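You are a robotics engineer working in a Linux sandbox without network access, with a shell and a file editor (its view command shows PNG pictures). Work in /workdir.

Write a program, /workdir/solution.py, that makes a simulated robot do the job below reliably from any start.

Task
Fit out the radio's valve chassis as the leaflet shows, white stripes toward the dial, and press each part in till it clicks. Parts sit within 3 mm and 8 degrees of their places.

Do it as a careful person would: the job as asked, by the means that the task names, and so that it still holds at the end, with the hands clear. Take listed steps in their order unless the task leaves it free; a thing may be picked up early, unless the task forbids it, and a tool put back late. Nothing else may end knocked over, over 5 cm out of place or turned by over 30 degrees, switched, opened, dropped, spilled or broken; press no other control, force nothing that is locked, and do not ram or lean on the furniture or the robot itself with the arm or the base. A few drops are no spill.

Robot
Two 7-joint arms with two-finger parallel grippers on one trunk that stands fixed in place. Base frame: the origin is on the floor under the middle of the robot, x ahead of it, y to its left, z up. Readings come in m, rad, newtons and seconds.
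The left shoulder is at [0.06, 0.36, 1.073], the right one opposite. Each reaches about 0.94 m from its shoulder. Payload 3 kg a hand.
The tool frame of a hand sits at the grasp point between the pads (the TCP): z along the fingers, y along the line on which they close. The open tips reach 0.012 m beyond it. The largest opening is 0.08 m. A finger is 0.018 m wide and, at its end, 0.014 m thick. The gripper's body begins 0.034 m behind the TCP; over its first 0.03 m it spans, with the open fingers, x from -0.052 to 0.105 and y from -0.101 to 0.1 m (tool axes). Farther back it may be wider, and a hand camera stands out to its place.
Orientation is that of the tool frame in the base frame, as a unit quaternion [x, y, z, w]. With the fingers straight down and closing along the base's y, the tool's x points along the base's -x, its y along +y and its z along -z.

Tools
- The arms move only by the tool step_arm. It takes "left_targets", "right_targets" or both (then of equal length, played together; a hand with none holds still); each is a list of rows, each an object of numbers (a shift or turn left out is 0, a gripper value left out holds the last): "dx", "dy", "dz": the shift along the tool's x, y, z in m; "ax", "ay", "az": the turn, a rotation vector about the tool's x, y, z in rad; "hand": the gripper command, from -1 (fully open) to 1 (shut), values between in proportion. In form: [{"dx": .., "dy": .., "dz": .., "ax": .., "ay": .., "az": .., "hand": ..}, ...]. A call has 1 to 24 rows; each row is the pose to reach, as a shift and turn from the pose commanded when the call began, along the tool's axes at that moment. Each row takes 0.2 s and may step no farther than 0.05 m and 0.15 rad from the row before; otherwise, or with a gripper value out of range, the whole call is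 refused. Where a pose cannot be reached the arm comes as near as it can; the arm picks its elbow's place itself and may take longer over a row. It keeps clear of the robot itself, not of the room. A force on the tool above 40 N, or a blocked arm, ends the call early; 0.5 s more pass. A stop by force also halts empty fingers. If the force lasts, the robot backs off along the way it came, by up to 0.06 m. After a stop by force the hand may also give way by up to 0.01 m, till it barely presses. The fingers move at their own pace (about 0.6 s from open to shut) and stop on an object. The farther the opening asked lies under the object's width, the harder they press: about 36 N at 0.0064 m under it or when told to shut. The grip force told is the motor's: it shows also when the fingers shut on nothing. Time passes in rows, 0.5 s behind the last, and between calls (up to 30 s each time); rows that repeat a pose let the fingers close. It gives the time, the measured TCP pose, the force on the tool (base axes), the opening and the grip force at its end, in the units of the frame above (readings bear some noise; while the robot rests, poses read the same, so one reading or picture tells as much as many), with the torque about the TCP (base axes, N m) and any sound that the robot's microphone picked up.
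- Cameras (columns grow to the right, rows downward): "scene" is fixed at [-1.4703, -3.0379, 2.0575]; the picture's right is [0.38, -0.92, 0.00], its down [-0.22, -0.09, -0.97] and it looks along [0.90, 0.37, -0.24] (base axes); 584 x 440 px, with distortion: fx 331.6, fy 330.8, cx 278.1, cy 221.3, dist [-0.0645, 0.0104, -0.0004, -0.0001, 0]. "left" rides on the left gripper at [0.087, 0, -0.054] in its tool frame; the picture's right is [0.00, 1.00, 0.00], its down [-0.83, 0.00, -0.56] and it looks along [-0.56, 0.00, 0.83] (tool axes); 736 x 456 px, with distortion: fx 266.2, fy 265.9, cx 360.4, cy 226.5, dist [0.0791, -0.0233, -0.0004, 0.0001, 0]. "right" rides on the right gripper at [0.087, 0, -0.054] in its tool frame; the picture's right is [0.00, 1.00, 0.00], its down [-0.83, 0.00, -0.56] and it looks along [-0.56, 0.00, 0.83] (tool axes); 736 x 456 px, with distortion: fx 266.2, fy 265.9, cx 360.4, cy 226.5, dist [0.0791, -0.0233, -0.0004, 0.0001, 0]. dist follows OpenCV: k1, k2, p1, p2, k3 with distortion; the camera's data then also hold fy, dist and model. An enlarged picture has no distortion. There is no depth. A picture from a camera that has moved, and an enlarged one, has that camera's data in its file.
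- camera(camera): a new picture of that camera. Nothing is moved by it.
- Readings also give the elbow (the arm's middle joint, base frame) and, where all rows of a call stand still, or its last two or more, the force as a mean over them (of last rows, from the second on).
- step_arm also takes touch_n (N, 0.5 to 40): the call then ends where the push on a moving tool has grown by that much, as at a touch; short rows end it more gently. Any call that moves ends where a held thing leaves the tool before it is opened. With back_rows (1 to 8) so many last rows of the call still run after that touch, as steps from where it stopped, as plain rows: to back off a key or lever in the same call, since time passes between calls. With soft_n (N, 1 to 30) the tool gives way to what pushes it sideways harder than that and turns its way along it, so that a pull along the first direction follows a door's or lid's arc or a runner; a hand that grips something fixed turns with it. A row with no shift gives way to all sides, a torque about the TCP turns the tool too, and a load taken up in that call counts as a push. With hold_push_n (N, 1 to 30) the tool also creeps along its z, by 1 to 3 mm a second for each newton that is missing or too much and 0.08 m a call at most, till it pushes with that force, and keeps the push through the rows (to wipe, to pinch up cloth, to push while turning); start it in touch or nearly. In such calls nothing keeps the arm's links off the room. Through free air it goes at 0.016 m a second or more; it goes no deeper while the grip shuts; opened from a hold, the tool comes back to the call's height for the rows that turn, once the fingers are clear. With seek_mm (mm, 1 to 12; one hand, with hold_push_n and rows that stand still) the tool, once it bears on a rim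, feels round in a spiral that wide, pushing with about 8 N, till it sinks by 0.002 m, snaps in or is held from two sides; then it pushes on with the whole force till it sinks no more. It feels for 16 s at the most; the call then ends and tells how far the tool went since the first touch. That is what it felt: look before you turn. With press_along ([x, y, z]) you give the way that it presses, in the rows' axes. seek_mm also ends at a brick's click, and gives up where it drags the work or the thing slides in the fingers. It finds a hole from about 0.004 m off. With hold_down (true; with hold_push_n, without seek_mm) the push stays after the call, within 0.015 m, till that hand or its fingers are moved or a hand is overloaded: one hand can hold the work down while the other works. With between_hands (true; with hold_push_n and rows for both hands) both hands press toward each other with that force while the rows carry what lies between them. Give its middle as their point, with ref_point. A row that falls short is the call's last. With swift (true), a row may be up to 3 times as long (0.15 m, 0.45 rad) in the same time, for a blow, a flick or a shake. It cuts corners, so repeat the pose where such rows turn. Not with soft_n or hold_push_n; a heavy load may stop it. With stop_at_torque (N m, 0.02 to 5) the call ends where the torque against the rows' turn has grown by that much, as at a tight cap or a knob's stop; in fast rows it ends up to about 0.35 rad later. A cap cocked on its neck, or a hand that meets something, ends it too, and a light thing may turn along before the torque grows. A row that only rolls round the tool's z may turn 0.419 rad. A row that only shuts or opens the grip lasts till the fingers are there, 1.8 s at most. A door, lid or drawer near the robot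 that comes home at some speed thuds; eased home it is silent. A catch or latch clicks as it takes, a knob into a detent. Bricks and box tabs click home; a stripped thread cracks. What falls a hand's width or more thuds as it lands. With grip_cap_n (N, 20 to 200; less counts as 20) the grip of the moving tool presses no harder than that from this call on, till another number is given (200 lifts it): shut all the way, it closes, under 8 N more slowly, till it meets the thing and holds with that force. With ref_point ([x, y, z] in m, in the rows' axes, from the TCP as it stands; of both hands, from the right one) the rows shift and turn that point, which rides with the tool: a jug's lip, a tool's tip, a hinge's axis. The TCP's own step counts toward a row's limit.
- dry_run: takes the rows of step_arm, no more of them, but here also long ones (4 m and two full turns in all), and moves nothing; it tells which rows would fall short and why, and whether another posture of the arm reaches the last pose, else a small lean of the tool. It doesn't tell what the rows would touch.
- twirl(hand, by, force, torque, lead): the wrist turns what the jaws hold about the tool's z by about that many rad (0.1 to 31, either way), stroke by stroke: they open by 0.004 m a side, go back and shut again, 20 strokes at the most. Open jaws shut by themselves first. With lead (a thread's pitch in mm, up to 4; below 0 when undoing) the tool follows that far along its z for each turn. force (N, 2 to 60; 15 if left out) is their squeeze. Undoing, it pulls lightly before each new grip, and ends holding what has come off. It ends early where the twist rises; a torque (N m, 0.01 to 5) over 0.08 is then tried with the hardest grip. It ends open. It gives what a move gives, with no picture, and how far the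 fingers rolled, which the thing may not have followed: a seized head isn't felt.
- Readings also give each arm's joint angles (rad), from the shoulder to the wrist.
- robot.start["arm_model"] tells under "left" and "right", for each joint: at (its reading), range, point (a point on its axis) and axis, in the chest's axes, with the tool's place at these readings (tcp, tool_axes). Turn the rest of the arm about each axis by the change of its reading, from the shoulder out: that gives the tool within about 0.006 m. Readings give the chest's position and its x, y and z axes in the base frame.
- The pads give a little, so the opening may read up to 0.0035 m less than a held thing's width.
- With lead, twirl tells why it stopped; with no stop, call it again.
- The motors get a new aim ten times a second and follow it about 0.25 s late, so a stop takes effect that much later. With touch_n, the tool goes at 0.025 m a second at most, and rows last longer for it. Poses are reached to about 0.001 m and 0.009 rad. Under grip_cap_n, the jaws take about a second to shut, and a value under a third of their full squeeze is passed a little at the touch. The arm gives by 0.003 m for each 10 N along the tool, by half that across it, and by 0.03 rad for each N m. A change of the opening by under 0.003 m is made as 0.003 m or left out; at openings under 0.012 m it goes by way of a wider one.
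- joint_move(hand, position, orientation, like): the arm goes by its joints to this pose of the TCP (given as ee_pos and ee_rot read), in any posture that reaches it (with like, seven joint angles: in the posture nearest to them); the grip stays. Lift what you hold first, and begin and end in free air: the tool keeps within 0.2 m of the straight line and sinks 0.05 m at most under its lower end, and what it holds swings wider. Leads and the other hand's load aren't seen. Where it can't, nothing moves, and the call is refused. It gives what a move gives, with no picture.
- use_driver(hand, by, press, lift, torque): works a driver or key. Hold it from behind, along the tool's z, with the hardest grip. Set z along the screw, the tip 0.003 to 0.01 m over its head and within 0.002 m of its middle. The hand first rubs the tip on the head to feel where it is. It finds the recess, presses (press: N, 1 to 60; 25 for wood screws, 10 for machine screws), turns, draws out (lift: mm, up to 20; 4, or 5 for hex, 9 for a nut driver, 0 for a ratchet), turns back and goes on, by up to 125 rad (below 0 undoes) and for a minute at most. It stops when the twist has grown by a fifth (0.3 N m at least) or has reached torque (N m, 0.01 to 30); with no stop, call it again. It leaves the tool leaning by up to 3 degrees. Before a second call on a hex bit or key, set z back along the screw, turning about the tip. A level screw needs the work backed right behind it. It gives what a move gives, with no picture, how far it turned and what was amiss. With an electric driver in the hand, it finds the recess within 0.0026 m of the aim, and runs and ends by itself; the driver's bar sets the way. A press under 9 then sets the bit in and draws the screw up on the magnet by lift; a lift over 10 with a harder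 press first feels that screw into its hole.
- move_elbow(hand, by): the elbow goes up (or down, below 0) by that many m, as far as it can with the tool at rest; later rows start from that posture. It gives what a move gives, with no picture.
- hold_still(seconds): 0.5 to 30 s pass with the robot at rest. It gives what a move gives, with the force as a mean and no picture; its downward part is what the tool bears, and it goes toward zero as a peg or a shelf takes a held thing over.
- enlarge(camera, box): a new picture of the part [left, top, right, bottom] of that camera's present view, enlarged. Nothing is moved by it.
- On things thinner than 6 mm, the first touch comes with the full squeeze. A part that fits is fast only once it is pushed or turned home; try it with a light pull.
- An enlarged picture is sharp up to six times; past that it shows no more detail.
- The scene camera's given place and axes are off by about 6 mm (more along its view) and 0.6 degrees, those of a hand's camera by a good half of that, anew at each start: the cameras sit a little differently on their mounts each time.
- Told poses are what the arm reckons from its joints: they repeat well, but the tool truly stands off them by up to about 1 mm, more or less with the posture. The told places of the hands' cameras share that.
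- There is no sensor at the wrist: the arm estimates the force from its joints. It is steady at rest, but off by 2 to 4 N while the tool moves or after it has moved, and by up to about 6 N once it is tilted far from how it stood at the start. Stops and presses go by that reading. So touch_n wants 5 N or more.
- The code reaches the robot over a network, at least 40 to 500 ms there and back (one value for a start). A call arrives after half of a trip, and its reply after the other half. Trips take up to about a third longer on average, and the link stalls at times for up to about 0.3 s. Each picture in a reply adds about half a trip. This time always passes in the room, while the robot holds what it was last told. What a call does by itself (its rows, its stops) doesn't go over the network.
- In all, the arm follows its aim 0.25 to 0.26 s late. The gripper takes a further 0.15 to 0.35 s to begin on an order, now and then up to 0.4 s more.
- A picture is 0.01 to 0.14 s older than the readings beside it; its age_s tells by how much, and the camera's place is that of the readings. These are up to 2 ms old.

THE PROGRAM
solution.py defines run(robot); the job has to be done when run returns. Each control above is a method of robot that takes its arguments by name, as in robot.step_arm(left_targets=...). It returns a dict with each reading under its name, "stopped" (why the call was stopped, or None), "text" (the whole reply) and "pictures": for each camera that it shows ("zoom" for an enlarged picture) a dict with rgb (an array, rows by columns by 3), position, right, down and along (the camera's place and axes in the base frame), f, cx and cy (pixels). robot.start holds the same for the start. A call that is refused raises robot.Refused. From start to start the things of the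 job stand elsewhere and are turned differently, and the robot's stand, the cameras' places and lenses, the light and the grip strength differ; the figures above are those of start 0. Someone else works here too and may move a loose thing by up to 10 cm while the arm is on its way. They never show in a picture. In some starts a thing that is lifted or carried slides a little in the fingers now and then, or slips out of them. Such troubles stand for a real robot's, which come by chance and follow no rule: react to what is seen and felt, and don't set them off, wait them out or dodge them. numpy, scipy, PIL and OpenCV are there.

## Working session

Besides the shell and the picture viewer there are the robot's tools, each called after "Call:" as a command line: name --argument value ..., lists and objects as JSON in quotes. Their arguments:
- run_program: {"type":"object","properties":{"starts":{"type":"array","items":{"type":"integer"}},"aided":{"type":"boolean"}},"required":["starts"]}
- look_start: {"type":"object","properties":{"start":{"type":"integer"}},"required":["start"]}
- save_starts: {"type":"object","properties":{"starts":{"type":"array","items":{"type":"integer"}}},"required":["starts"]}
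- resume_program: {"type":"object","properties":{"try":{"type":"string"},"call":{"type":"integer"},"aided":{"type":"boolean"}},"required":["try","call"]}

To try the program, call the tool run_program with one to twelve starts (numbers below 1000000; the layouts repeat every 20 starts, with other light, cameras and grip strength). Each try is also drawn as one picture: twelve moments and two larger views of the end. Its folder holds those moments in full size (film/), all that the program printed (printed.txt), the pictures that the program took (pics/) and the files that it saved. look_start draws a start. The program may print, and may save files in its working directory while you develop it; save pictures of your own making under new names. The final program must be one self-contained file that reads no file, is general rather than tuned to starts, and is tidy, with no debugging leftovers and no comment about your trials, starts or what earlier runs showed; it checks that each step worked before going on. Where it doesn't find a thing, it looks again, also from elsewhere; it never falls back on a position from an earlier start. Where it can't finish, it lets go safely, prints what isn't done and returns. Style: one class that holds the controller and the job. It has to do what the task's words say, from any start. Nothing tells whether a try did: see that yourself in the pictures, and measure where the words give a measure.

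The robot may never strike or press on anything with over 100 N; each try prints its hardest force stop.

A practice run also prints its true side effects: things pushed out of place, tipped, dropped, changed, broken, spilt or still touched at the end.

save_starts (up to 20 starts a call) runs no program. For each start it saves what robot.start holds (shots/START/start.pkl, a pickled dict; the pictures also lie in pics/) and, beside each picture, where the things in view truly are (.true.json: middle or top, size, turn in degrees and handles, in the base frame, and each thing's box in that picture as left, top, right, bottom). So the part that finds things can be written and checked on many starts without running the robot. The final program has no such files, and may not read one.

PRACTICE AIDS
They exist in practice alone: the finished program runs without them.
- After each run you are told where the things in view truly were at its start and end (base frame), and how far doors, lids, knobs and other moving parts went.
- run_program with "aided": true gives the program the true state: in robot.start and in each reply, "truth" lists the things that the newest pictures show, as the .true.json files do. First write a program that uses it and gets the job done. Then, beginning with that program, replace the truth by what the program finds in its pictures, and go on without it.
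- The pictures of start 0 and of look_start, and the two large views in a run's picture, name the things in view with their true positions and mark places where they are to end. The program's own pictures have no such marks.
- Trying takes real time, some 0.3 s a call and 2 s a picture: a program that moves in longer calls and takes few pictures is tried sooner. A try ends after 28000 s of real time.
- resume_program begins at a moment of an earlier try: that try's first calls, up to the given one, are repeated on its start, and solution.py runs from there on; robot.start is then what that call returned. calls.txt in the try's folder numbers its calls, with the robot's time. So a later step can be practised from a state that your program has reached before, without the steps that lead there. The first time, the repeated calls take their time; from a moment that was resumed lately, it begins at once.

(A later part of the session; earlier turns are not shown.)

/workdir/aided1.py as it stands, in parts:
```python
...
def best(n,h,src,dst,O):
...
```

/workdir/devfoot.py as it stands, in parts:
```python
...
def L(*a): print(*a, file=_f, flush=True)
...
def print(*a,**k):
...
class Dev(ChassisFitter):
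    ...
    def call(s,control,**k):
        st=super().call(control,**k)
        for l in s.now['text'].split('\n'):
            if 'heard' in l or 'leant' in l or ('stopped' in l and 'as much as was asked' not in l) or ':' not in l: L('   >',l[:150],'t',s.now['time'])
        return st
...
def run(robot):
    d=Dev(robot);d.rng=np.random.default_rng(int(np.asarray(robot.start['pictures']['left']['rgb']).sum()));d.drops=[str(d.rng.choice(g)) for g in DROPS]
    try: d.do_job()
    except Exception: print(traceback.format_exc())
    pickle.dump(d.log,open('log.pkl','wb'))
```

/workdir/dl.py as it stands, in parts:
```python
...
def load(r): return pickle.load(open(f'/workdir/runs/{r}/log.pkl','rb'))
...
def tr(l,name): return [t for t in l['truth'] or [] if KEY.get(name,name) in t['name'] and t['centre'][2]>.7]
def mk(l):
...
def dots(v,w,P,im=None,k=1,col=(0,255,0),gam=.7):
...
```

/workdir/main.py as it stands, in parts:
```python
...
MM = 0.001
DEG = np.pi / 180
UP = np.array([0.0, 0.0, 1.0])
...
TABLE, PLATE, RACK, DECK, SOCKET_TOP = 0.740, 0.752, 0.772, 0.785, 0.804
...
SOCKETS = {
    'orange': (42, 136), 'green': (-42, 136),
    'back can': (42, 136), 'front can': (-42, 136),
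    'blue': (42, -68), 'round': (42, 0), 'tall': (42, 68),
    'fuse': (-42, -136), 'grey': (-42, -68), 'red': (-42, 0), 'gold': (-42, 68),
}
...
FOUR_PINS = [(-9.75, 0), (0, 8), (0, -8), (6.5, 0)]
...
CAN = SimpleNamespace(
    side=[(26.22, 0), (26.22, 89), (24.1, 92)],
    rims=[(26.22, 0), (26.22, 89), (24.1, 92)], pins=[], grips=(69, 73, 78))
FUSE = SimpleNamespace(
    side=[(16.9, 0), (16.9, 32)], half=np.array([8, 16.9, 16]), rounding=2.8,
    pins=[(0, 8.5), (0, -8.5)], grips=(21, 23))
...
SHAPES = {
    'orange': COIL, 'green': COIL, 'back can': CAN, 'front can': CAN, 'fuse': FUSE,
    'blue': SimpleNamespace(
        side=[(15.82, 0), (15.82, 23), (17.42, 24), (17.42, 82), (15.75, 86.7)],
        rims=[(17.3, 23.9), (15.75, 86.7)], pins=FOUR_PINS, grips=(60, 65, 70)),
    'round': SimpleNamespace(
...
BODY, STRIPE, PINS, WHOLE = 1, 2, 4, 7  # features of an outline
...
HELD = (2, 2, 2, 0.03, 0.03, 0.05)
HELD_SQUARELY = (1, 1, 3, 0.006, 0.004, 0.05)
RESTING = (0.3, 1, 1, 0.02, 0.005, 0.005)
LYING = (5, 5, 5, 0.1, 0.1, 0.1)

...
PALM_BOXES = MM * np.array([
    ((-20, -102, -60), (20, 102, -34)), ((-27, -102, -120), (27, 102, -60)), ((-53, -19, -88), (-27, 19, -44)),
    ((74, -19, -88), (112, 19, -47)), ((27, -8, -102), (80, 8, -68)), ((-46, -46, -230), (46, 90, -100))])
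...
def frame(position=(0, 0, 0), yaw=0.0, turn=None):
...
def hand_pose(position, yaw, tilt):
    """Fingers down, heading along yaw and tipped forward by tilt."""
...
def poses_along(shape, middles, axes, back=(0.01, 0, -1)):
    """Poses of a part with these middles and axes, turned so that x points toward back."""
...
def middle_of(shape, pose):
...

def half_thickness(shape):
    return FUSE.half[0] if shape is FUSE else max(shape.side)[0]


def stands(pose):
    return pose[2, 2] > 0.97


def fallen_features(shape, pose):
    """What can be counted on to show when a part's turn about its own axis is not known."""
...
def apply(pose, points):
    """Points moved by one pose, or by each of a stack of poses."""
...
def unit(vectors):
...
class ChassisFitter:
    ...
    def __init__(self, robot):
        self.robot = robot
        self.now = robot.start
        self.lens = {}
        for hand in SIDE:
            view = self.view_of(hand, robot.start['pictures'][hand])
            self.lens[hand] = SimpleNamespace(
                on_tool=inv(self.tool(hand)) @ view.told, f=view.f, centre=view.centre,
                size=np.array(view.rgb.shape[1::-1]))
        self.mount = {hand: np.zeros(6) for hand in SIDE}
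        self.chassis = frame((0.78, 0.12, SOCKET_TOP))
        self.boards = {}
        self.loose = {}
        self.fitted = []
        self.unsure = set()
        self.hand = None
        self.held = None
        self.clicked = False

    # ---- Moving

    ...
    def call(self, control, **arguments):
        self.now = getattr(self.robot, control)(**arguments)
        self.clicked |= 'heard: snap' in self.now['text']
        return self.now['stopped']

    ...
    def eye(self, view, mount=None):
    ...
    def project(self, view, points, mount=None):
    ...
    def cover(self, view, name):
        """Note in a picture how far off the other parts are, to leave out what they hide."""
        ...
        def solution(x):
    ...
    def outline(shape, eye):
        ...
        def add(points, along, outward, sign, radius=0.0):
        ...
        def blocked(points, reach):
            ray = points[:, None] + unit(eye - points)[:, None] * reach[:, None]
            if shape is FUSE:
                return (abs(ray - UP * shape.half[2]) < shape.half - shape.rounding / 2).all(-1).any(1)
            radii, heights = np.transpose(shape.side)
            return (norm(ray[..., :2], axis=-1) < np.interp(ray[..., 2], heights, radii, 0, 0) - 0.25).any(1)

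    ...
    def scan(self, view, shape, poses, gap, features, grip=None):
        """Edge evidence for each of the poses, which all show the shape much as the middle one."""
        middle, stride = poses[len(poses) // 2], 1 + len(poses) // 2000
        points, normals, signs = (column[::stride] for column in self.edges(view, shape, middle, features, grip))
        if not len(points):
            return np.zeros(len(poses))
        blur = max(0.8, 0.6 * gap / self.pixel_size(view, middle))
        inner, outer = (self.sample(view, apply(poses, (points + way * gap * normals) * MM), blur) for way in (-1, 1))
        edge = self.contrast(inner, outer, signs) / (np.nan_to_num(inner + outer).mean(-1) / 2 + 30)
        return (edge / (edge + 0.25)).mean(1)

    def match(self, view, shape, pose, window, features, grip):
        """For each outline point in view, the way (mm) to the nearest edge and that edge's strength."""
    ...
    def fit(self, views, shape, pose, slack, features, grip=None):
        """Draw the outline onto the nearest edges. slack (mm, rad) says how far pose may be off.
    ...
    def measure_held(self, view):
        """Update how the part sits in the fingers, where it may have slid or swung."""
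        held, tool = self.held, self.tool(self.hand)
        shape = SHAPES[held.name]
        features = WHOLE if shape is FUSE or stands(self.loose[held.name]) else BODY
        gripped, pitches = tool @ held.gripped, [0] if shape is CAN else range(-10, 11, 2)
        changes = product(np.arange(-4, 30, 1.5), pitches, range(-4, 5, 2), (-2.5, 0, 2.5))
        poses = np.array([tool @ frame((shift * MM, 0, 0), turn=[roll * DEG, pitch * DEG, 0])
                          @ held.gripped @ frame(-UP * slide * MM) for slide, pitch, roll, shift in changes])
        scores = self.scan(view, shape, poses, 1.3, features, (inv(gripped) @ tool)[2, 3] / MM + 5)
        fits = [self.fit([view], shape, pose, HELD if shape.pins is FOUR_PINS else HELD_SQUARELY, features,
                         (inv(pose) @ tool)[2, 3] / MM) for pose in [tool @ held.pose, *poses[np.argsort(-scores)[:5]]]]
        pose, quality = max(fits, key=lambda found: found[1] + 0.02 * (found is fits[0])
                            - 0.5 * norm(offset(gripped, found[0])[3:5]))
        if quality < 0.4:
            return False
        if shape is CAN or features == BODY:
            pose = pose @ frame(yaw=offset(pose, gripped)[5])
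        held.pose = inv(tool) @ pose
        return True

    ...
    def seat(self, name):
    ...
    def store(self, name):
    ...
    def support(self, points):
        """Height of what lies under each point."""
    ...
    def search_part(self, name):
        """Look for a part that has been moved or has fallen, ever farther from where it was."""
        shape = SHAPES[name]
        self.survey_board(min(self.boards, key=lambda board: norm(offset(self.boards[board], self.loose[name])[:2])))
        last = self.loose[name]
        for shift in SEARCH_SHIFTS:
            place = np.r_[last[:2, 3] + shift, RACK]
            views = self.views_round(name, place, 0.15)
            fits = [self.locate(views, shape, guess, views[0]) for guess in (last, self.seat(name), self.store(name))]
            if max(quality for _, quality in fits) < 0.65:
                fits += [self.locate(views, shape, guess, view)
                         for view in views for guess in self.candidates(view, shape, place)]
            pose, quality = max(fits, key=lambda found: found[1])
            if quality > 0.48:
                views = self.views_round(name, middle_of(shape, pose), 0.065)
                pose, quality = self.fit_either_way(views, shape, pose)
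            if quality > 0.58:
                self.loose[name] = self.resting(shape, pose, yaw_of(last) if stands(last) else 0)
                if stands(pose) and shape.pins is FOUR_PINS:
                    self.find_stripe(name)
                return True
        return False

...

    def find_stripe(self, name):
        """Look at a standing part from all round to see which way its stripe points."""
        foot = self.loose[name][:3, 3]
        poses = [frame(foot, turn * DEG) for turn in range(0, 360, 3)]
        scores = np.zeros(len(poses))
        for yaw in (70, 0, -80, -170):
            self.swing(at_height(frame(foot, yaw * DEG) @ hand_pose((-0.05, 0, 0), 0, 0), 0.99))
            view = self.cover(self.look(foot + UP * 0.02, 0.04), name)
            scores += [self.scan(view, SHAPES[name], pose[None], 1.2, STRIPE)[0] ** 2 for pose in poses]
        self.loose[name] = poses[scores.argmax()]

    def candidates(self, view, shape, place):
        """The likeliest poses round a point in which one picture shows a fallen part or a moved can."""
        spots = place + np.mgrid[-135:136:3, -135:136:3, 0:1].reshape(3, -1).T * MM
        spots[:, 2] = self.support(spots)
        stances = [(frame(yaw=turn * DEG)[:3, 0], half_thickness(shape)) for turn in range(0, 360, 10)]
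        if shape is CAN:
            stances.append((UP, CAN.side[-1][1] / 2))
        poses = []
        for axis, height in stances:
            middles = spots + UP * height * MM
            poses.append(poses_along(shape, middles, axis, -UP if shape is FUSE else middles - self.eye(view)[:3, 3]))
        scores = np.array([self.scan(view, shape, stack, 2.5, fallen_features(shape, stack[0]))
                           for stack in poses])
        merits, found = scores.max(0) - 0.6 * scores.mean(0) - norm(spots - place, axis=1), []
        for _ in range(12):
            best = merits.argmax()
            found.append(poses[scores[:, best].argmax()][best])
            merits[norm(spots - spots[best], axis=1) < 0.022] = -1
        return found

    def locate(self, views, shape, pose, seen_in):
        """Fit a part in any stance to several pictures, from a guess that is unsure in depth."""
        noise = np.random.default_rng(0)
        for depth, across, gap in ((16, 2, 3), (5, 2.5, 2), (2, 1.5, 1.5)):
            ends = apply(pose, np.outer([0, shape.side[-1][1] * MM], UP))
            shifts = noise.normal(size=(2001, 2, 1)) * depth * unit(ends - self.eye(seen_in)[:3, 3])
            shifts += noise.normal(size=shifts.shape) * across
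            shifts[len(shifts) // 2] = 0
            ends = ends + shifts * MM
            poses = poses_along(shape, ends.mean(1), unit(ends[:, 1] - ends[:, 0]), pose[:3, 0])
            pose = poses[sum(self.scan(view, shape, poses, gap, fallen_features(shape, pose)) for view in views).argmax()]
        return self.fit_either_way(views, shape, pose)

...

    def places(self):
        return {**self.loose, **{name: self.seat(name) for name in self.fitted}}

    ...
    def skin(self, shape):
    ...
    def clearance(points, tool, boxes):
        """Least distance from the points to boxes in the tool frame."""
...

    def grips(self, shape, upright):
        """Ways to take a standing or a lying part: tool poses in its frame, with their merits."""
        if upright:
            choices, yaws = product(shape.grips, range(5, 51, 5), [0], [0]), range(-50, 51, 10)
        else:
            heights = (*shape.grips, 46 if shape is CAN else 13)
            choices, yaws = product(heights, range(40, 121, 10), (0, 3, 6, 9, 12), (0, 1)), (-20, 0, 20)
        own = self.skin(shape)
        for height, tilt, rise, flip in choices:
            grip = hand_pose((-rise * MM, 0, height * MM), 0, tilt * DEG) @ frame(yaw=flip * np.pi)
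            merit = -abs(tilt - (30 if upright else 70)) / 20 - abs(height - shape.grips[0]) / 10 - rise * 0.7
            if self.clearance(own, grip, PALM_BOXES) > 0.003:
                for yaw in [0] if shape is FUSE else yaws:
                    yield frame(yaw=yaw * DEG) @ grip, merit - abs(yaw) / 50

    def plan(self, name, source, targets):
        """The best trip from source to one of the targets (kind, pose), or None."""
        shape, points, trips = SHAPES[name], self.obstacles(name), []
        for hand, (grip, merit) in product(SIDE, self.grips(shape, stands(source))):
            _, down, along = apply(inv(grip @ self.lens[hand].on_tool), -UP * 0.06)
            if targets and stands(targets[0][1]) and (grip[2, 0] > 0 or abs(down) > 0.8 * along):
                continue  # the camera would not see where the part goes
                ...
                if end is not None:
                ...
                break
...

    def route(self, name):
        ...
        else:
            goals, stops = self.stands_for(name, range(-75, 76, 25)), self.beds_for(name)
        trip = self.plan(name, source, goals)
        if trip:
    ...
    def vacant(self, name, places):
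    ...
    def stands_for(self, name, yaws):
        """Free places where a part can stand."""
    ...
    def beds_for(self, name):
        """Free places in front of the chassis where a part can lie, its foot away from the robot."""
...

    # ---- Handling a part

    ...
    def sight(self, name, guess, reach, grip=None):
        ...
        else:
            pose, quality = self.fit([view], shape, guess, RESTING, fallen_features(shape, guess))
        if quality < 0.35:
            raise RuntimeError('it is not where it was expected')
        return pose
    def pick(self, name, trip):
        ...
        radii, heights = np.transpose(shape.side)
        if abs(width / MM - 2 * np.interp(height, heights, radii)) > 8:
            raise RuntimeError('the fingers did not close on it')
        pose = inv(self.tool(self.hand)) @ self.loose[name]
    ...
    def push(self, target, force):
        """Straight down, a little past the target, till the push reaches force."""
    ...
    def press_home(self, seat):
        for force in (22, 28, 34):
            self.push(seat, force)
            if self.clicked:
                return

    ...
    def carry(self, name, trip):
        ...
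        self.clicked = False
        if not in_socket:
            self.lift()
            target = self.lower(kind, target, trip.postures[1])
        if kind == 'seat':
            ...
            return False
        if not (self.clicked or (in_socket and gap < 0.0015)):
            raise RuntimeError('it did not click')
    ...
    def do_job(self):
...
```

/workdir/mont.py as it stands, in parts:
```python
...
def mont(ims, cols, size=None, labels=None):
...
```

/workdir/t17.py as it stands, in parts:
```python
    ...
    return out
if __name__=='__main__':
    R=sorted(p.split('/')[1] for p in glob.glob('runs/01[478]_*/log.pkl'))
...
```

View /workdir/v/a.png

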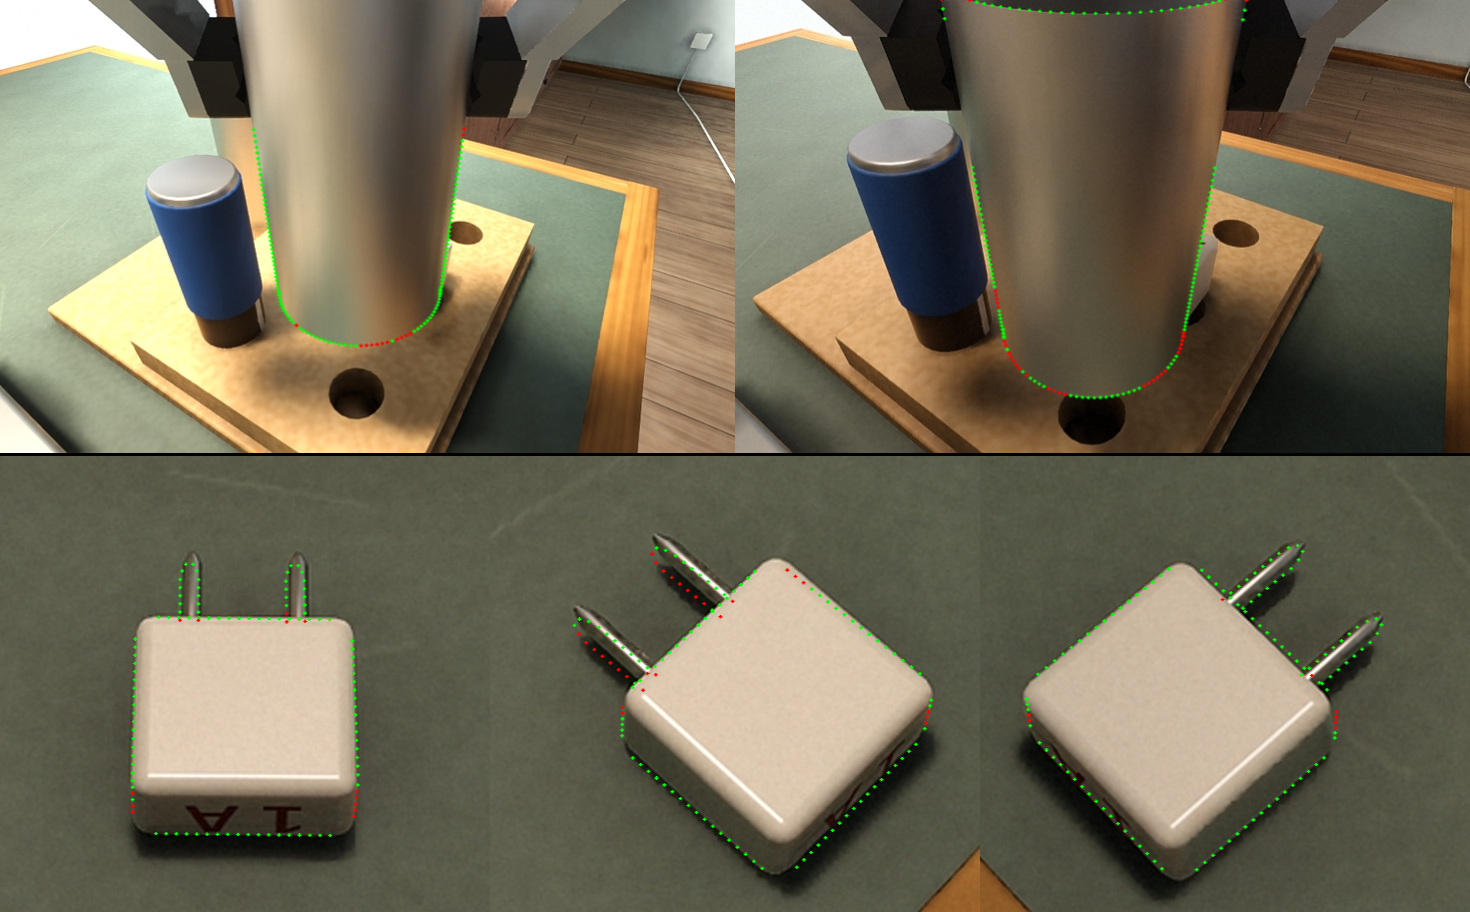

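```bash
cd /workdir && python - <<'E'
s=open('main.py').read()
old=s[s.index("        fits = [self.fit([view], shape, pose, HELD if"):s.index("        pose, quality = max(fits, key=lambda found: found[1] + 0.02")]
new='''        bands = np.array_split(np.arange(len(poses)), 8)
        tries = [tool @ held.pose, gripped, *(poses[band[scores[band].argmax()]] for band in bands)]
        slack = HELD if shape.pins is FOUR_PINS else HELD_SQUARELY
        fits = [self.fit([view], shape, pose, slack, features, (inv(pose) @ tool)[2, 3] / MM) for pose in tries]
'''
s=s.replace(old,new)
open('main.py','w').write(s)
E
OMP_NUM_THREADS=1 python t15.py; OMP_NUM_THREADS=1 python t17.py; awk '$0~/^[0-9]+/' runs/018_start4/calls.txt | head -2 | cut -c1-300; grep -n '11[0-5][0-9]\.[0-9]' runs/018_start4/calls.txt | cut -c1-260 | head -30
```

```text
284 rms [0.9 0.8 0.7] time 0.3332003262681021
014_start11 43 blue True 0.96 [ 0.1  1.1 -0.4] [  0.1   0.9 -15.6  -0.3   0.1  -2.8] 0.2
014_start17 17 green True 0.95 [-0.2  1.5  0.3] [ -0.8   1.3 -13.    0.1   0.7   0.6] 0.7
014_start17 22 green True 0.90 [ 0.7  2.2 -0.1] [  2.7   1.7 -21.5  -0.3  -0.8   1.2] 0.7
014_start17 75 tall True 0.90 [0.5 2.2 0. ] [-2.6  1.7 -5.1 -0.5  1.4 -4.2] 1.3
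014_start17 81 fuse True 0.88 [0.6 1.5 0.1] [ 0.   0.3 -0.1 -0.  -0.   0.1] -3.8
014_start18 21 back can True 0.68 [-1.8  0.9  2.5] [-2.2  1.4  2.6  0.   0.   0. ] -0.9
014_start18 58 grey True 0.93 [-0.7 -0.3  1.2] [ -0.3   1.5 -15.8   1.3  -0.   -2.4] 0.4
014_start5 55 grey True 0.93 [1.2 0.2 2.5] [-0.2 -0.5 -2.3 -1.1  1.4 -0.9] -0.6
017_start11 35 back can True 0.86 [-0.4 -0.3 -0. ] [  0.6   0.  -25.3  -0.   -0.1   0. ] 0.3
017_start11 67 round True 0.94 [-0.6 -0.2  2.5] [ 2.7 -0.8  0.2  0.3 -2.5  1.2] -0.7
017_start11 77 fuse True 0.90 [-0.7 -0.3  0.6] [ 0.  -0.1 -0.1  0.   0.  -0. ] -1.8
017_start11 81 grey True 0.90 [-0.9 -0.4  0.5] [ -0.3   3.1 -18.6   1.9  -0.4   0.3] -0.2
017_start11 82 grey True 0.90 [-0.4 -1.2  4. ] [17.9 11.8 -6.4  5.8 -9.7  4.8] 0.6
017_start11 83 grey True 0.92 [0.4 0.  0.9] [ 7.1  5.4 -5.3  2.9 -1.5  4.6] 0.2
017_start16 56 fuse True 0.89 [ 0.1  0.3 -0.3] [-0.   0.1 -0.1  0.  -0.   0. ] -4.7
017_start17 46 round True 0.90 [0.5 0.  2.6] [ 0.9 -4.1 -0.8 -2.8 -0.5  2.7] -2.1
017_start25 21 back can True 0.83 [-0.  -0.4  2.9] [-2.9  2.2  3.8  2.8  3.4  0. ] -0.2
017_start25 22 back can True 0.81 [ 0.2 -0.9  2.7] [-1.8  1.5 10.9  2.9  3.4  0. ] 0.3
017_start25 54 fuse True 0.96 [0.1 0.1 0.2] [-0.1  0.2  0.  -0.  -0.  -0. ] -3.5
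763 [ 4.9 55.4 65.4 85.5]
014_start15 33 front can True 0.39 [0.9 1. ] 1
014_start17 36 front can True 0.05 [ -8.2 -74.4] 0
014_start17 82 fuse True 0.77 [-2.3  2.8] 3
014_start18 31 front can True 0.39 [ 0.6 -1.8] 0
014_start19 50 tall True 0.65 [-3.  -1.5] 3
014_start6 19 back can False 0.79 [-3.2 -2. ] 1
014_start6 20 back can True 0.90 [-4.  -1.9] 1
017_start11 34 back can True 0.54 [-0.6 -0. ] -8
017_start11 53 front can True 0.41 [-0.1  0.4] -5
017_start25 55 fuse True 0.72 [-1.2  0.6] 10
018_start4 133 front can True 0.53 [-0.5  0.5] 4
018_start7 74 front can True 0.53 [-0.3  0.8] 0
018_start7 123 fuse False 0.93 [ 0.2 -0.3] -180
018_start7 132 fuse False 0.82 [-0.2  0.3] -180
018_start7 133 fuse True 0.85 [ 0.8 -1.4] -180
018_start7 135 fuse True 0.70 [ 1.9 -0.1] -180
1 2.2 s joint_move
2 4.3 s joint_move
595:595 1102.3 s joint_move
596:596 1103.9 s step_arm
597:597 1104.1 s enlarge
598:598 1105.4 s step_arm
599:599 1113.8 s step_arm
600:600 1114.1 s enlarge
601:601 1115.4 s step_arm
602:602 1116.5 s step_arm
603:603 1117.7 s step_arm
604:604 1119.9 s step_arm
605:605 1121.4 s step_arm
606:606 1124.5 s step_arm
607:607 1126.4 s step_arm
608:608 1127.7 s step_arm
609:609 1128.6 s step_arm
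610:610 1129.6 s step_arm
611:611 1130.7 s step_arm
612:612 1131.9 s step_arm
613:613 1137.5 s step_arm
614:614 1143.0 s step_arm
615:615 1148.6 s step_arm
616:616 1154.2 s step_arm
617:617 1159.7 s step_arm
```

```bash
cd /workdir && python - <<'E'
s=open('main.py').read()
s=s.replace("""        if quality < 0.35:
            raise RuntimeError('it is not where it was expected')""","""        if quality < (0.35 if grip is None else 0.25):
            raise RuntimeError('it is not where it was expected')""")
open('main.py','w').write(s)
s=open('devfoot.py').read()
s=s.replace("        st=super().call(control,**k)\n","        try: st=super().call(control,**k)\n        except s.robot.Refused as e:\n            L('   REFUSED',control,str(e)[:400],k.get('position'),np.round(k.get('like',0),2),s.now[s.hand+'_joint angles']);raise\n")
s=s.replace("    try: d.do_job()\n","""    if STATE:
        import base64;S=pickle.loads(base64.b64decode(STATE));d.__dict__.update(S);d.survey=lambda:None
        if ONLY: d.fit_part=lambda n,f=d.fit_part:f(ONLY.pop(0)) if ONLY and n==ONLY[0] else None
    try: d.do_job()
""")
open('devfoot.py','w').write(s)
E
cat > mkdev.sh <<'E'
cd /workdir; (cat main.py; echo "DROPS=${1:-[]};STATE=None"; cat devfoot.py) > solution.py; python -m py_compile solution.py
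E
cat > mkres.py <<'E'
# python mkres.py run logindex part[,part] : dev build that resumes with that log entry's map, part unsure
import sys,base64
from dl import *
l=load(sys.argv[1])[int(sys.argv[2])];names=sys.argv[3].split(',')
S=dict(mount=l['mount'],chassis=l['chassis'],boards=l['boards'],loose=l['loose'],fitted=l['fitted'],unsure={names[0]},hand=l['h'])
open('solution.py','w').write(open('main.py').read()+'DROPS=[];ONLY=%r;STATE=%r\n'%(names,base64.b64encode(pickle.dumps(S)).decode())+open('devfoot.py').read())
E
python mkres.py 018_start4 163 fuse; grep -n ' 10[3-7][0-9]\.[0-9]' runs/018_start4/calls.txt | tr '\n' ';'
```

```text
569:569 1033.9 s joint_move;570:570 1035.4 s step_arm;571:571 1043.8 s step_arm;572:572 1047.0 s step_arm;573:573 1049.1 s step_arm;574:574 1050.5 s step_arm;575:575 1052.6 s step_arm;576:576 1055.6 s joint_move;577:577 1057.7 s joint_move;578:578 1058.0 s enlarge;579:579 1061.0 s joint_move;580:580 1062.7 s joint_move;581:581 1062.9 s enlarge;582:582 1065.7 s joint_move;583:583 1067.3 s joint_move;584:584 1067.6 s enlarge;585:585 1069.9 s joint_move;586:586 1070.2 s enlarge;587:587 1073.5 s joint_move;588:588 1073.8 s enlarge;
```

```bash
cd /workdir && cat > t18.py <<'E'
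# replay search_part on logged overviews: first three wide views and, if there, close ones
from dl import *
def replay(r,i,n):
    L=load(r);v=mk(L[i])[0];sh=SHAPES[n];t=tr(L[i],n);t=t[0]
    W=[v.cover(mk(L[j])[1],n) for j in range(i,i+3)];last=v.loose[n];place=np.r_[last[:2,3],RACK]
    H=sh.side[-1][1]*MM;pin=.016*bool(sh.pins)
    def e(T): return (apply(T,[0,0,(H-pin)/2])-t['centre'])*1000
    t0=time.time();fits=[v.locate(W,sh,g,W[0]) for g in (last,v.seat(n),v.store(n))]
    print(r,i,n,t['centre'],t['tilt'],'guesses',[round(q,2) for _,q in fits])
    C=[(g,w) for w in W for g in v.candidates(w,sh,place)];fits=[v.locate(W,sh,g,w) for g,w in C]
    print('  cands near truth',[(k,int(norm(e(g)))) for k,(g,w) in enumerate(C) if norm(e(g))<25],'%.0fs'%(time.time()-t0))
    for k in np.argsort([-q for _,q in fits])[:4]: print('  ',k,'%.2f'%fits[k][1],e(fits[k][0]),fits[k][0][2,:3]*10)
if __name__=='__main__':
    from multiprocessing import Pool
    Pool(2).starmap(replay,[('018_start4',177,'fuse'),('018_start4',157,'fuse'),('018_start7',99,'fuse'),('018_start3',70,'fuse')],1)
E
OMP_NUM_THREADS=1 python t18.py | sed 's/np.float64//g'; python - <<'E'
from dl import *
L=load('018_start7');print([(i,L[i]['tag'][:4],L[i]['pic']['f']//1) for i in range(97,121)])
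L=load('018_start4');print([(i,L[i]['tag'][:4],L[i]['pic']['f']//1) for i in range(174,201)])
E
```

```text
018_start4 177 fuse [0.613, 0.128, 0.748] 90 guesses [(0.6), (0.59), (0.0)]
  cands near truth [(0, 10), (12, 1), (24, 1)] 17s
   3 0.59 [123.3   4.4  39.1] [-9.5 -0.3  3.1]
   12 0.59 [-1.1 -0.1  1.7] [-8.4 -0.1  5.4]
   0 0.59 [-1.1 -0.1  1.7] [-8.4 -0.1  5.4]
   24 0.59 [-1.1 -0.1  1.7] [-8.4 -0.1  5.4]
018_start7 99 fuse [0.748, -0.288, 0.78] 90 guesses [(0.33), (0.47), (0.28)]
  cands near truth [] 17s
   25 0.35 [-93.4 144.4  -9.4] [-9.9 -0.  -1.2]
   2 0.34 [-93.5 143.8  -8.7] [-9.9  0.  -1.1]
   32 0.31 [-83.5   0.9 -12.5] [-9.9  0.8 -1.3]
   10 0.30 [-88.6  -6.5  -6.9] [-9.8 -0.5 -1.7]
018_start4 157 fuse [0.729, -0.226, 0.78] 90 guesses [(0.18), (0.5), (0.24)]
  cands near truth [(9, 0), (10, 22), (16, 2), (26, 5)] 17s
   9 0.79 [-0.7 -0.1  0.5] [-10.   -0.2  -0. ]
   16 0.57 [-1.2 -2.7 -3.9] [-9.9  0.6  1.3]
   26 0.50 [-0.7 -4.3  6.5] [-8.9  0.9 -4.4]
   27 0.35 [-76.7 104.   -6. ] [-9.6 -0.6 -2.8]
018_start3 70 fuse [0.649, -0.176, 0.789] 90 guesses [(0.32), (0.53), (0.3)]
  cands near truth [(0, 21), (2, 15), (14, 19), (23, 24), (25, 20), (27, 11), (30, 24)] 17s
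   30 0.39 [-19.1   0.3  -2. ] [-5.9  1.   8. ]
   0 0.38 [ 13.2 -23.9 -12. ] [-5.6  0.1  8.3]
   1 0.37 [ -4.6 -32.9 -14.2] [-9.8  0.8  1.7]
   12 0.36 [ -6.1 -30.8 -11.8] [-9.5  2.2  2. ]
[(97, 'over', 340.0), (98, 'over', 377.0), (99, 'over', 593.0), (100, 'over', 556.0), (101, 'over', 556.0), (102, 'over', 593.0), (103, 'over', 556.0), (104, 'over', 556.0), (105, 'over', 1302.0), (106, 'over', 1217.0), (107, 'over', 1214.0), (108, 'over', 595.0), (109, 'over', 556.0), (110, 'over', 554.0), (111, 'over', 593.0), (112, 'over', 607.0), (113, 'over', 607.0), (114, 'over', 593.0), (115, 'over', 607.0), (116, 'over', 610.0), (117, 'over', 1330.0), (118, 'over', 1252.0), (119, 'over', 1242.0), (120, 'sigh', 1092.0)]
[(174, 'sigh', 547.0), (175, 'over', 340.0), (176, 'over', 377.0), (177, 'over', 598.0), (178, 'over', 559.0), (179, 'over', 559.0), (180, 'over', 1332.0), (181, 'over', 1335.0), (182, 'over', 1326.0), (183, 'over', 598.0), (184, 'over', 559.0), (185, 'over', 559.0), (186, 'over', 1332.0), (187, 'over', 1335.0), (188, 'over', 1341.0), (189, 'over', 595.0), (190, 'over', 556.0), (191, 'over', 554.0), (192, 'over', 1332.0), (193, 'over', 1341.0), (194, 'over', 1326.0), (195, 'over', 595.0), (196, 'over', 580.0), (197, 'over', 582.0), (198, 'over', 596.0), (199, 'over', 580.0), (200, 'over', 570.0)]
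```

```bash
cd /workdir && python - <<'E'
s=open('main.py').read()
def rep(a,b,n=1):
    global s
    assert s.count(a)==n,(s.count(a),a)
    s=s.replace(a,b)
def block(a,b,new):
    global s
    i=s.index(a);j=s.index(b,i);s=s[:i]+new+s[j:]
rep("RESTING = (0.3, 1, 1, 0.02, 0.005, 0.005)\n","")
block("def half_thickness","def stands",'''def half_thickness(shape, direction):
    """Half the size (mm) of a part along one of its own directions, across its axis."""
    return FUSE.half @ np.abs(direction) if shape is FUSE else max(shape.side)[0]


def upward_axis(pose):
    """The one of a pose's own axes, with its sign, that points most nearly up."""
    return (np.arange(3) == abs(pose[2, :3]).argmax()) * np.sign(pose[2, :3])


def resting_slack(pose, shift, turn):
    """The slack of a part that can only slide and turn on what it lies on."""
    upward = upward_axis(pose) != 0
    return np.r_[np.where(upward, 0.3, shift), np.where(upward, turn, 0.005)]


''')
rep("        middle, stride = poses[len(poses) // 2], 1 + len(poses) // 2000\n","        middle, stride = poses[len(poses) // 2], int(1.5 * gap)\n")
block("        if shape is FUSE:\n            return pose @ frame(yaw=np.pi","    def find_stripe",'''        return pose if shape is FUSE else poses_along(shape, middle_of(shape, pose)[None], pose[:3, 2])[0]

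''')
block("    def candidates(","        for _ in range(12):",'''    def candidates(self, view, shape, place):
        """The likeliest poses round a point in which one picture shows a fallen part or a moved can."""
        tile = np.mgrid[-45:46:3, -45:46:3, 0:1].reshape(3, -1).T
        spots = place + np.vstack([tile + (x, y, 0) for x, y in product((-93, 0, 93), repeat=2)]) * MM
        spots[:, 2] = self.support(spots)
        poses = []
        for turn, roll in product(range(0, 360, 10), (0, 90) if shape is FUSE else [0]):
            spin = frame(yaw=roll * DEG)
            middles = spots + UP * half_thickness(shape, spin[0, :3]) * MM
            back = -UP if shape is FUSE else middles - self.eye(view)[:3, 3]
            poses.append(poses_along(shape, middles, frame(yaw=turn * DEG)[:3, 0], back) @ spin)
        if shape is CAN:
            poses.append(poses_along(CAN, spots + middle_of(CAN, np.eye(4)), UP, spots - self.eye(view)[:3, 3]))
        scores = np.array([np.concatenate([self.scan(view, shape, part, 2.5, fallen_features(shape, part[0]))
                                           for part in np.split(stack, 9)]) for stack in poses])
        merits, found = scores.max(0) - 0.6 * scores.mean(0) - norm(spots - place, axis=1), []
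''')
block("    def locate(","    def places(",'''    def locate(self, views, shape, guess, seen_in):
        """Fit a part in any stance to several pictures, from a guess that is unsure in depth."""
        noise, pose, features = np.random.default_rng(0), guess, fallen_features(shape, guess)
        for depth, across, gap in ((16, 2, 3), (5, 2.5, 2), (2, 1.5, 1.5)):
            ends = apply(pose, np.outer([0, shape.side[-1][1] * MM], UP))
            shifts = noise.normal(size=(2001, 2, 1)) * depth * unit(ends - self.eye(seen_in)[:3, 3])
            shifts += noise.normal(size=shifts.shape) * across
            shifts[len(shifts) // 2] = 0
            ends = ends + shifts * MM
            poses = poses_along(shape, ends.mean(1), unit(ends[:, 1] - ends[:, 0]), pose[:3, 0])
            pose = poses[sum(self.scan(view, shape, poses, gap, features) for view in views).argmax()]
        return self.fit_either_way(views, shape, pose)

    def fit_either_way(self, views, shape, pose):
        """The best fit with either end as the foot; for the fuse also squarely on a face."""
        middle, fits = frame(middle_of(shape, np.eye(4))), []
        for turn in range(0, 360, 90 if shape is FUSE else 180):
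            start = pose @ middle @ frame(turn=[turn * DEG, 0, 0]) @ inv(middle)
            found, quality = self.fit(views, shape, start, LYING, fallen_features(shape, start))
            fits.append((quality + 0.03 * stands(found), found, quality))
            if shape is FUSE and not stands(found):
                found, quality = self.fit(views, shape, self.levelled(start), resting_slack(start, 5, 0.1), WHOLE)
                fits.append((quality + 0.03, found, quality))
        _, pose, quality = max(fits, key=lambda found: found[0])
        block = apply(inv(self.chassis), middle_of(shape, pose)) / MM
        is_socket = norm(block - np.c_[list(SOCKETS.values()), [-9] * len(SOCKETS)], axis=1).min() < 14
        return pose, 0 if is_socket else quality

    def levelled(self, pose):
        """The fuse laid down on its lowest face."""
        upward, middle = upward_axis(pose), middle_of(FUSE, pose)
        normal = pose[:3, :3] @ upward
        rest = np.r_[middle[:2], self.support(middle[None])[0] + half_thickness(FUSE, upward) * MM]
        turn = np.cross(normal, UP) / np.sinc(np.arccos(min(normal[2], 1)) / np.pi)
        return frame(rest, turn=turn) @ frame(-middle) @ pose

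''')
block("    def grips(","    def plan(",'''    def grips(self, shape, source):
        """Ways to take a standing or a lying part: tool poses in its frame, with their merits."""
        upright, facing = stands(source), 0
        if upright:
            choices, yaws = product(shape.grips, range(5, 51, 5), [0], [0]), range(-50, 51, 10)
        else:
            heights = (*shape.grips, 46 if shape is CAN else 13)
            choices, yaws = product(heights, range(40, 121, 10), (0, 3, 6, 9, 12), (0, 1)), (-20, 0, 20)
            facing = np.arctan2(*-upward_axis(source)[1::-1])
        own = self.skin(shape)
        for height, tilt, rise, flip in choices:
            grip = frame(yaw=facing) @ hand_pose((-rise * MM, 0, height * MM), 0, tilt * DEG) @ frame(yaw=flip * np.pi)
            merit = -abs(tilt - (30 if upright else 70)) / 20 - abs(height - shape.grips[0]) / 10 - rise * 0.7
            if self.clearance(own, grip, PALM_BOXES) > 0.003 and rise <= half_thickness(shape, grip[:3, 0]) - 2:
                for yaw in [0] if shape is FUSE else yaws:
                    yield frame(yaw=yaw * DEG) @ grip, merit - abs(yaw) / 50

''')
rep(" and rise <= half_thickness(shape, grip[:3, 0]) - 2:",":")
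rep("self.grips(shape, stands(source))","self.grips(shape, source)")
rep("""            goals, stops = self.stands_for(name, range(-75, 76, 25)), self.beds_for(name)
""","""            yaws = range(0, 360, 30) if SHAPES[name] is FUSE else range(-75, 76, 25)
            goals, stops = self.stands_for(name, yaws), self.beds_for(name)
""")
block("        shape = SHAPES[name]\n        middles = np.array([(0.605","    # ---- Handling",'''        shape, upward = SHAPES[name], upward_axis(self.loose[name])
        spin, z = frame(yaw=-np.arctan2(*-upward[1::-1])), TABLE + half_thickness(shape, upward) * MM
        middles = np.array([(0.605, self.chassis[1, 3] + y, z) for y in (0, -0.08)])
        return self.vacant(name, [('bed', pose @ spin) for turn in (180, 160, -160)
                                  for pose in poses_along(shape, middles, frame(yaw=turn * DEG)[:3, 0])])

''')
rep("self.fit([view], shape, guess, RESTING, fallen_features(shape, guess))","self.fit([view], shape, guess, resting_slack(guess, 1, 0.02), fallen_features(shape, guess))")
rep("""        if abs(width / MM - 2 * np.interp(height, heights, radii)) > 8:
""","""        half = half_thickness(FUSE, trip.grip[:3, 1]) if shape is FUSE else np.interp(height, heights, radii)
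        if abs(width / MM - 2 * half) > 8:
""")
# clicks are remembered per part
rep("        self.clicked = False\n\n    # ---- Moving","        self.clicked = set()\n\n    # ---- Moving")
rep("""        self.clicked |= 'heard: snap' in self.now['text']
""","""        if self.held and 'heard: snap' in self.now['text']:
            self.clicked.add(self.held.name)
""")
rep("""        for force in (22, 28, 34):
            self.push(seat, force)
            if self.clicked:
""","""        for force in (22, 28, 34):
            self.push(seat, force)
            if self.held.name in self.clicked:
""")
rep("""        self.clicked = False
        if not in_socket:
""","""        if not in_socket:
            self.clicked.discard(name)
""")
rep("if not (self.clicked or (in_socket and gap < 0.0015)):","if name not in self.clicked and not (in_socket and gap < 0.0015):")
open('main.py','w').write(s)
E
OMP_NUM_THREADS=1 python t18.py | sed 's/np.float64//g'
```

```text
018_start4 157 fuse [0.729, -0.226, 0.78] 90 guesses [(0.2), (0.49), (0.29)]
  cands near truth [(7, 15), (10, 6), (21, 1), (33, 9)] 29s
   21 0.78 [-0.6 -0.2  0.2] [-10.  -0.   0.]
   10 0.78 [-0.6 -0.2  0.2] [-10.  -0.   0.]
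   33 0.56 [ 5.5  4.9 -7.8] [-0.4 10.   0.4]
   30 0.47 [-117.7  -39.9  -25.6] [0.5 9.8 1.9]
018_start3 70 fuse [0.649, -0.176, 0.789] 90 guesses [(0.36), (0.53), (0.3)]
  cands near truth [(1, 20), (4, 14), (12, 7), (13, 23), (34, 19)] 29s
   14 0.53 [-38.2 -75.7 -31.2] [-1.1 -9.9 -0.6]
   26 0.53 [-26.1  13.2 -40.7] [0.8 7.4 6.7]
   30 0.52 [-28.4 -13.5 -31.1] [-0.7  7.6 -6.4]
   25 0.52 [-39.3 -92.5 -32.8] [-0.8  9.5  3.1]
018_start4 177 fuse [0.613, 0.128, 0.748] 90 guesses [(0.71), (0.59), (0.0)]
  cands near truth [(0, 10), (15, 2), (32, 0)] 29s
   15 0.71 [-0.6  0.3  0.3] [-10.  -0.   0.]
   32 0.71 [-0.6  0.4  0.3] [-10.  -0.   0.]
   0 0.71 [-0.6  0.3  0.2] [-10.  -0.  -0.]
   12 0.55 [-30.4  -6.6  -7.8] [2.  1.4 9.7]
018_start7 99 fuse [0.748, -0.288, 0.78] 90 guesses [(0.35), (0.47), (0.3)]
  cands near truth [] 29s
   26 0.52 [-118.8   62.8  -17.2] [ 2.9 -7.7  5.7]
   29 0.51 [-114.6   -2.1  -18.4] [ 1.   8.3 -5.5]
   24 0.50 [-119.2   84.3  -15.8] [ 1.7 -9.  -3.9]
   25 0.50 [-121.1  115.5   -7.7] [ 1.8  5.  -8.5]
```

```bash
cd /workdir; cat > t14.py <<'E'
from dl import *
ims=[]
for r,i in (('018_start7',99),('018_start3',70)):
    L=load(r);v=mk(L[i])[0];W=[v.cover(mk(L[j])[1],'fuse') for j in range(i,i+3)]
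    c=np.array(tr(L[i],'fuse')[0]['centre']);best=(0,None)
    for a in range(0,360,10):
        ax=frame(yaw=a*DEG)[:3,0];T=poses_along(FUSE,(c+ax*.008)[None],ax,-UP)[0]@frame(yaw=np.pi/2*(c[2]>.785))
        T,q=v.fit(W,FUSE,T,resting_slack(T,5,.1),7)
        if q>best[0]: best=(q,T)
    q,T=best;print(q,[v.scan(w,FUSE,T[None],2.5,7)*100 for w in W],[v.scan(w,FUSE,T[None],1.5,7)*100 for w in W],[v.scan(w,FUSE,T[None],2.5,1)*100 for w in W])
    for w in W:
        P,N,S,st,iv=v.match(w,FUSE,T,.6,7,None);good=st*(abs(S)<.9)>.5
        im=dots(v,w,apply(T,P[good]*MM),gam=1,k=4);im=dots(v,w,apply(T,P[~good]*MM),im,k=4,col=(0,0,255))
        c=(v.project(w,apply(T,[0,0,.008]))*4).astype(int);ims.append(flip(im[max(c[1]-200,0):c[1]+200,max(c[0]-245,0):c[0]+245]))
cv2.imwrite('v/a.png',mont(ims,3,(490,400)))
E
python t14.py
```

```text
0.7405135250216899 [array([36.4]), array([39.6]), array([47.4])] [array([41.4]), array([45.7]), array([45.])] [array([41.2]), array([43.8]), array([53.])]
0.7734365888339858 [array([44.9]), array([45.7]), array([47.6])] [array([48.3]), array([46.2]), array([50.2])] [array([49.6]), array([52.8]), array([53.3])]
```

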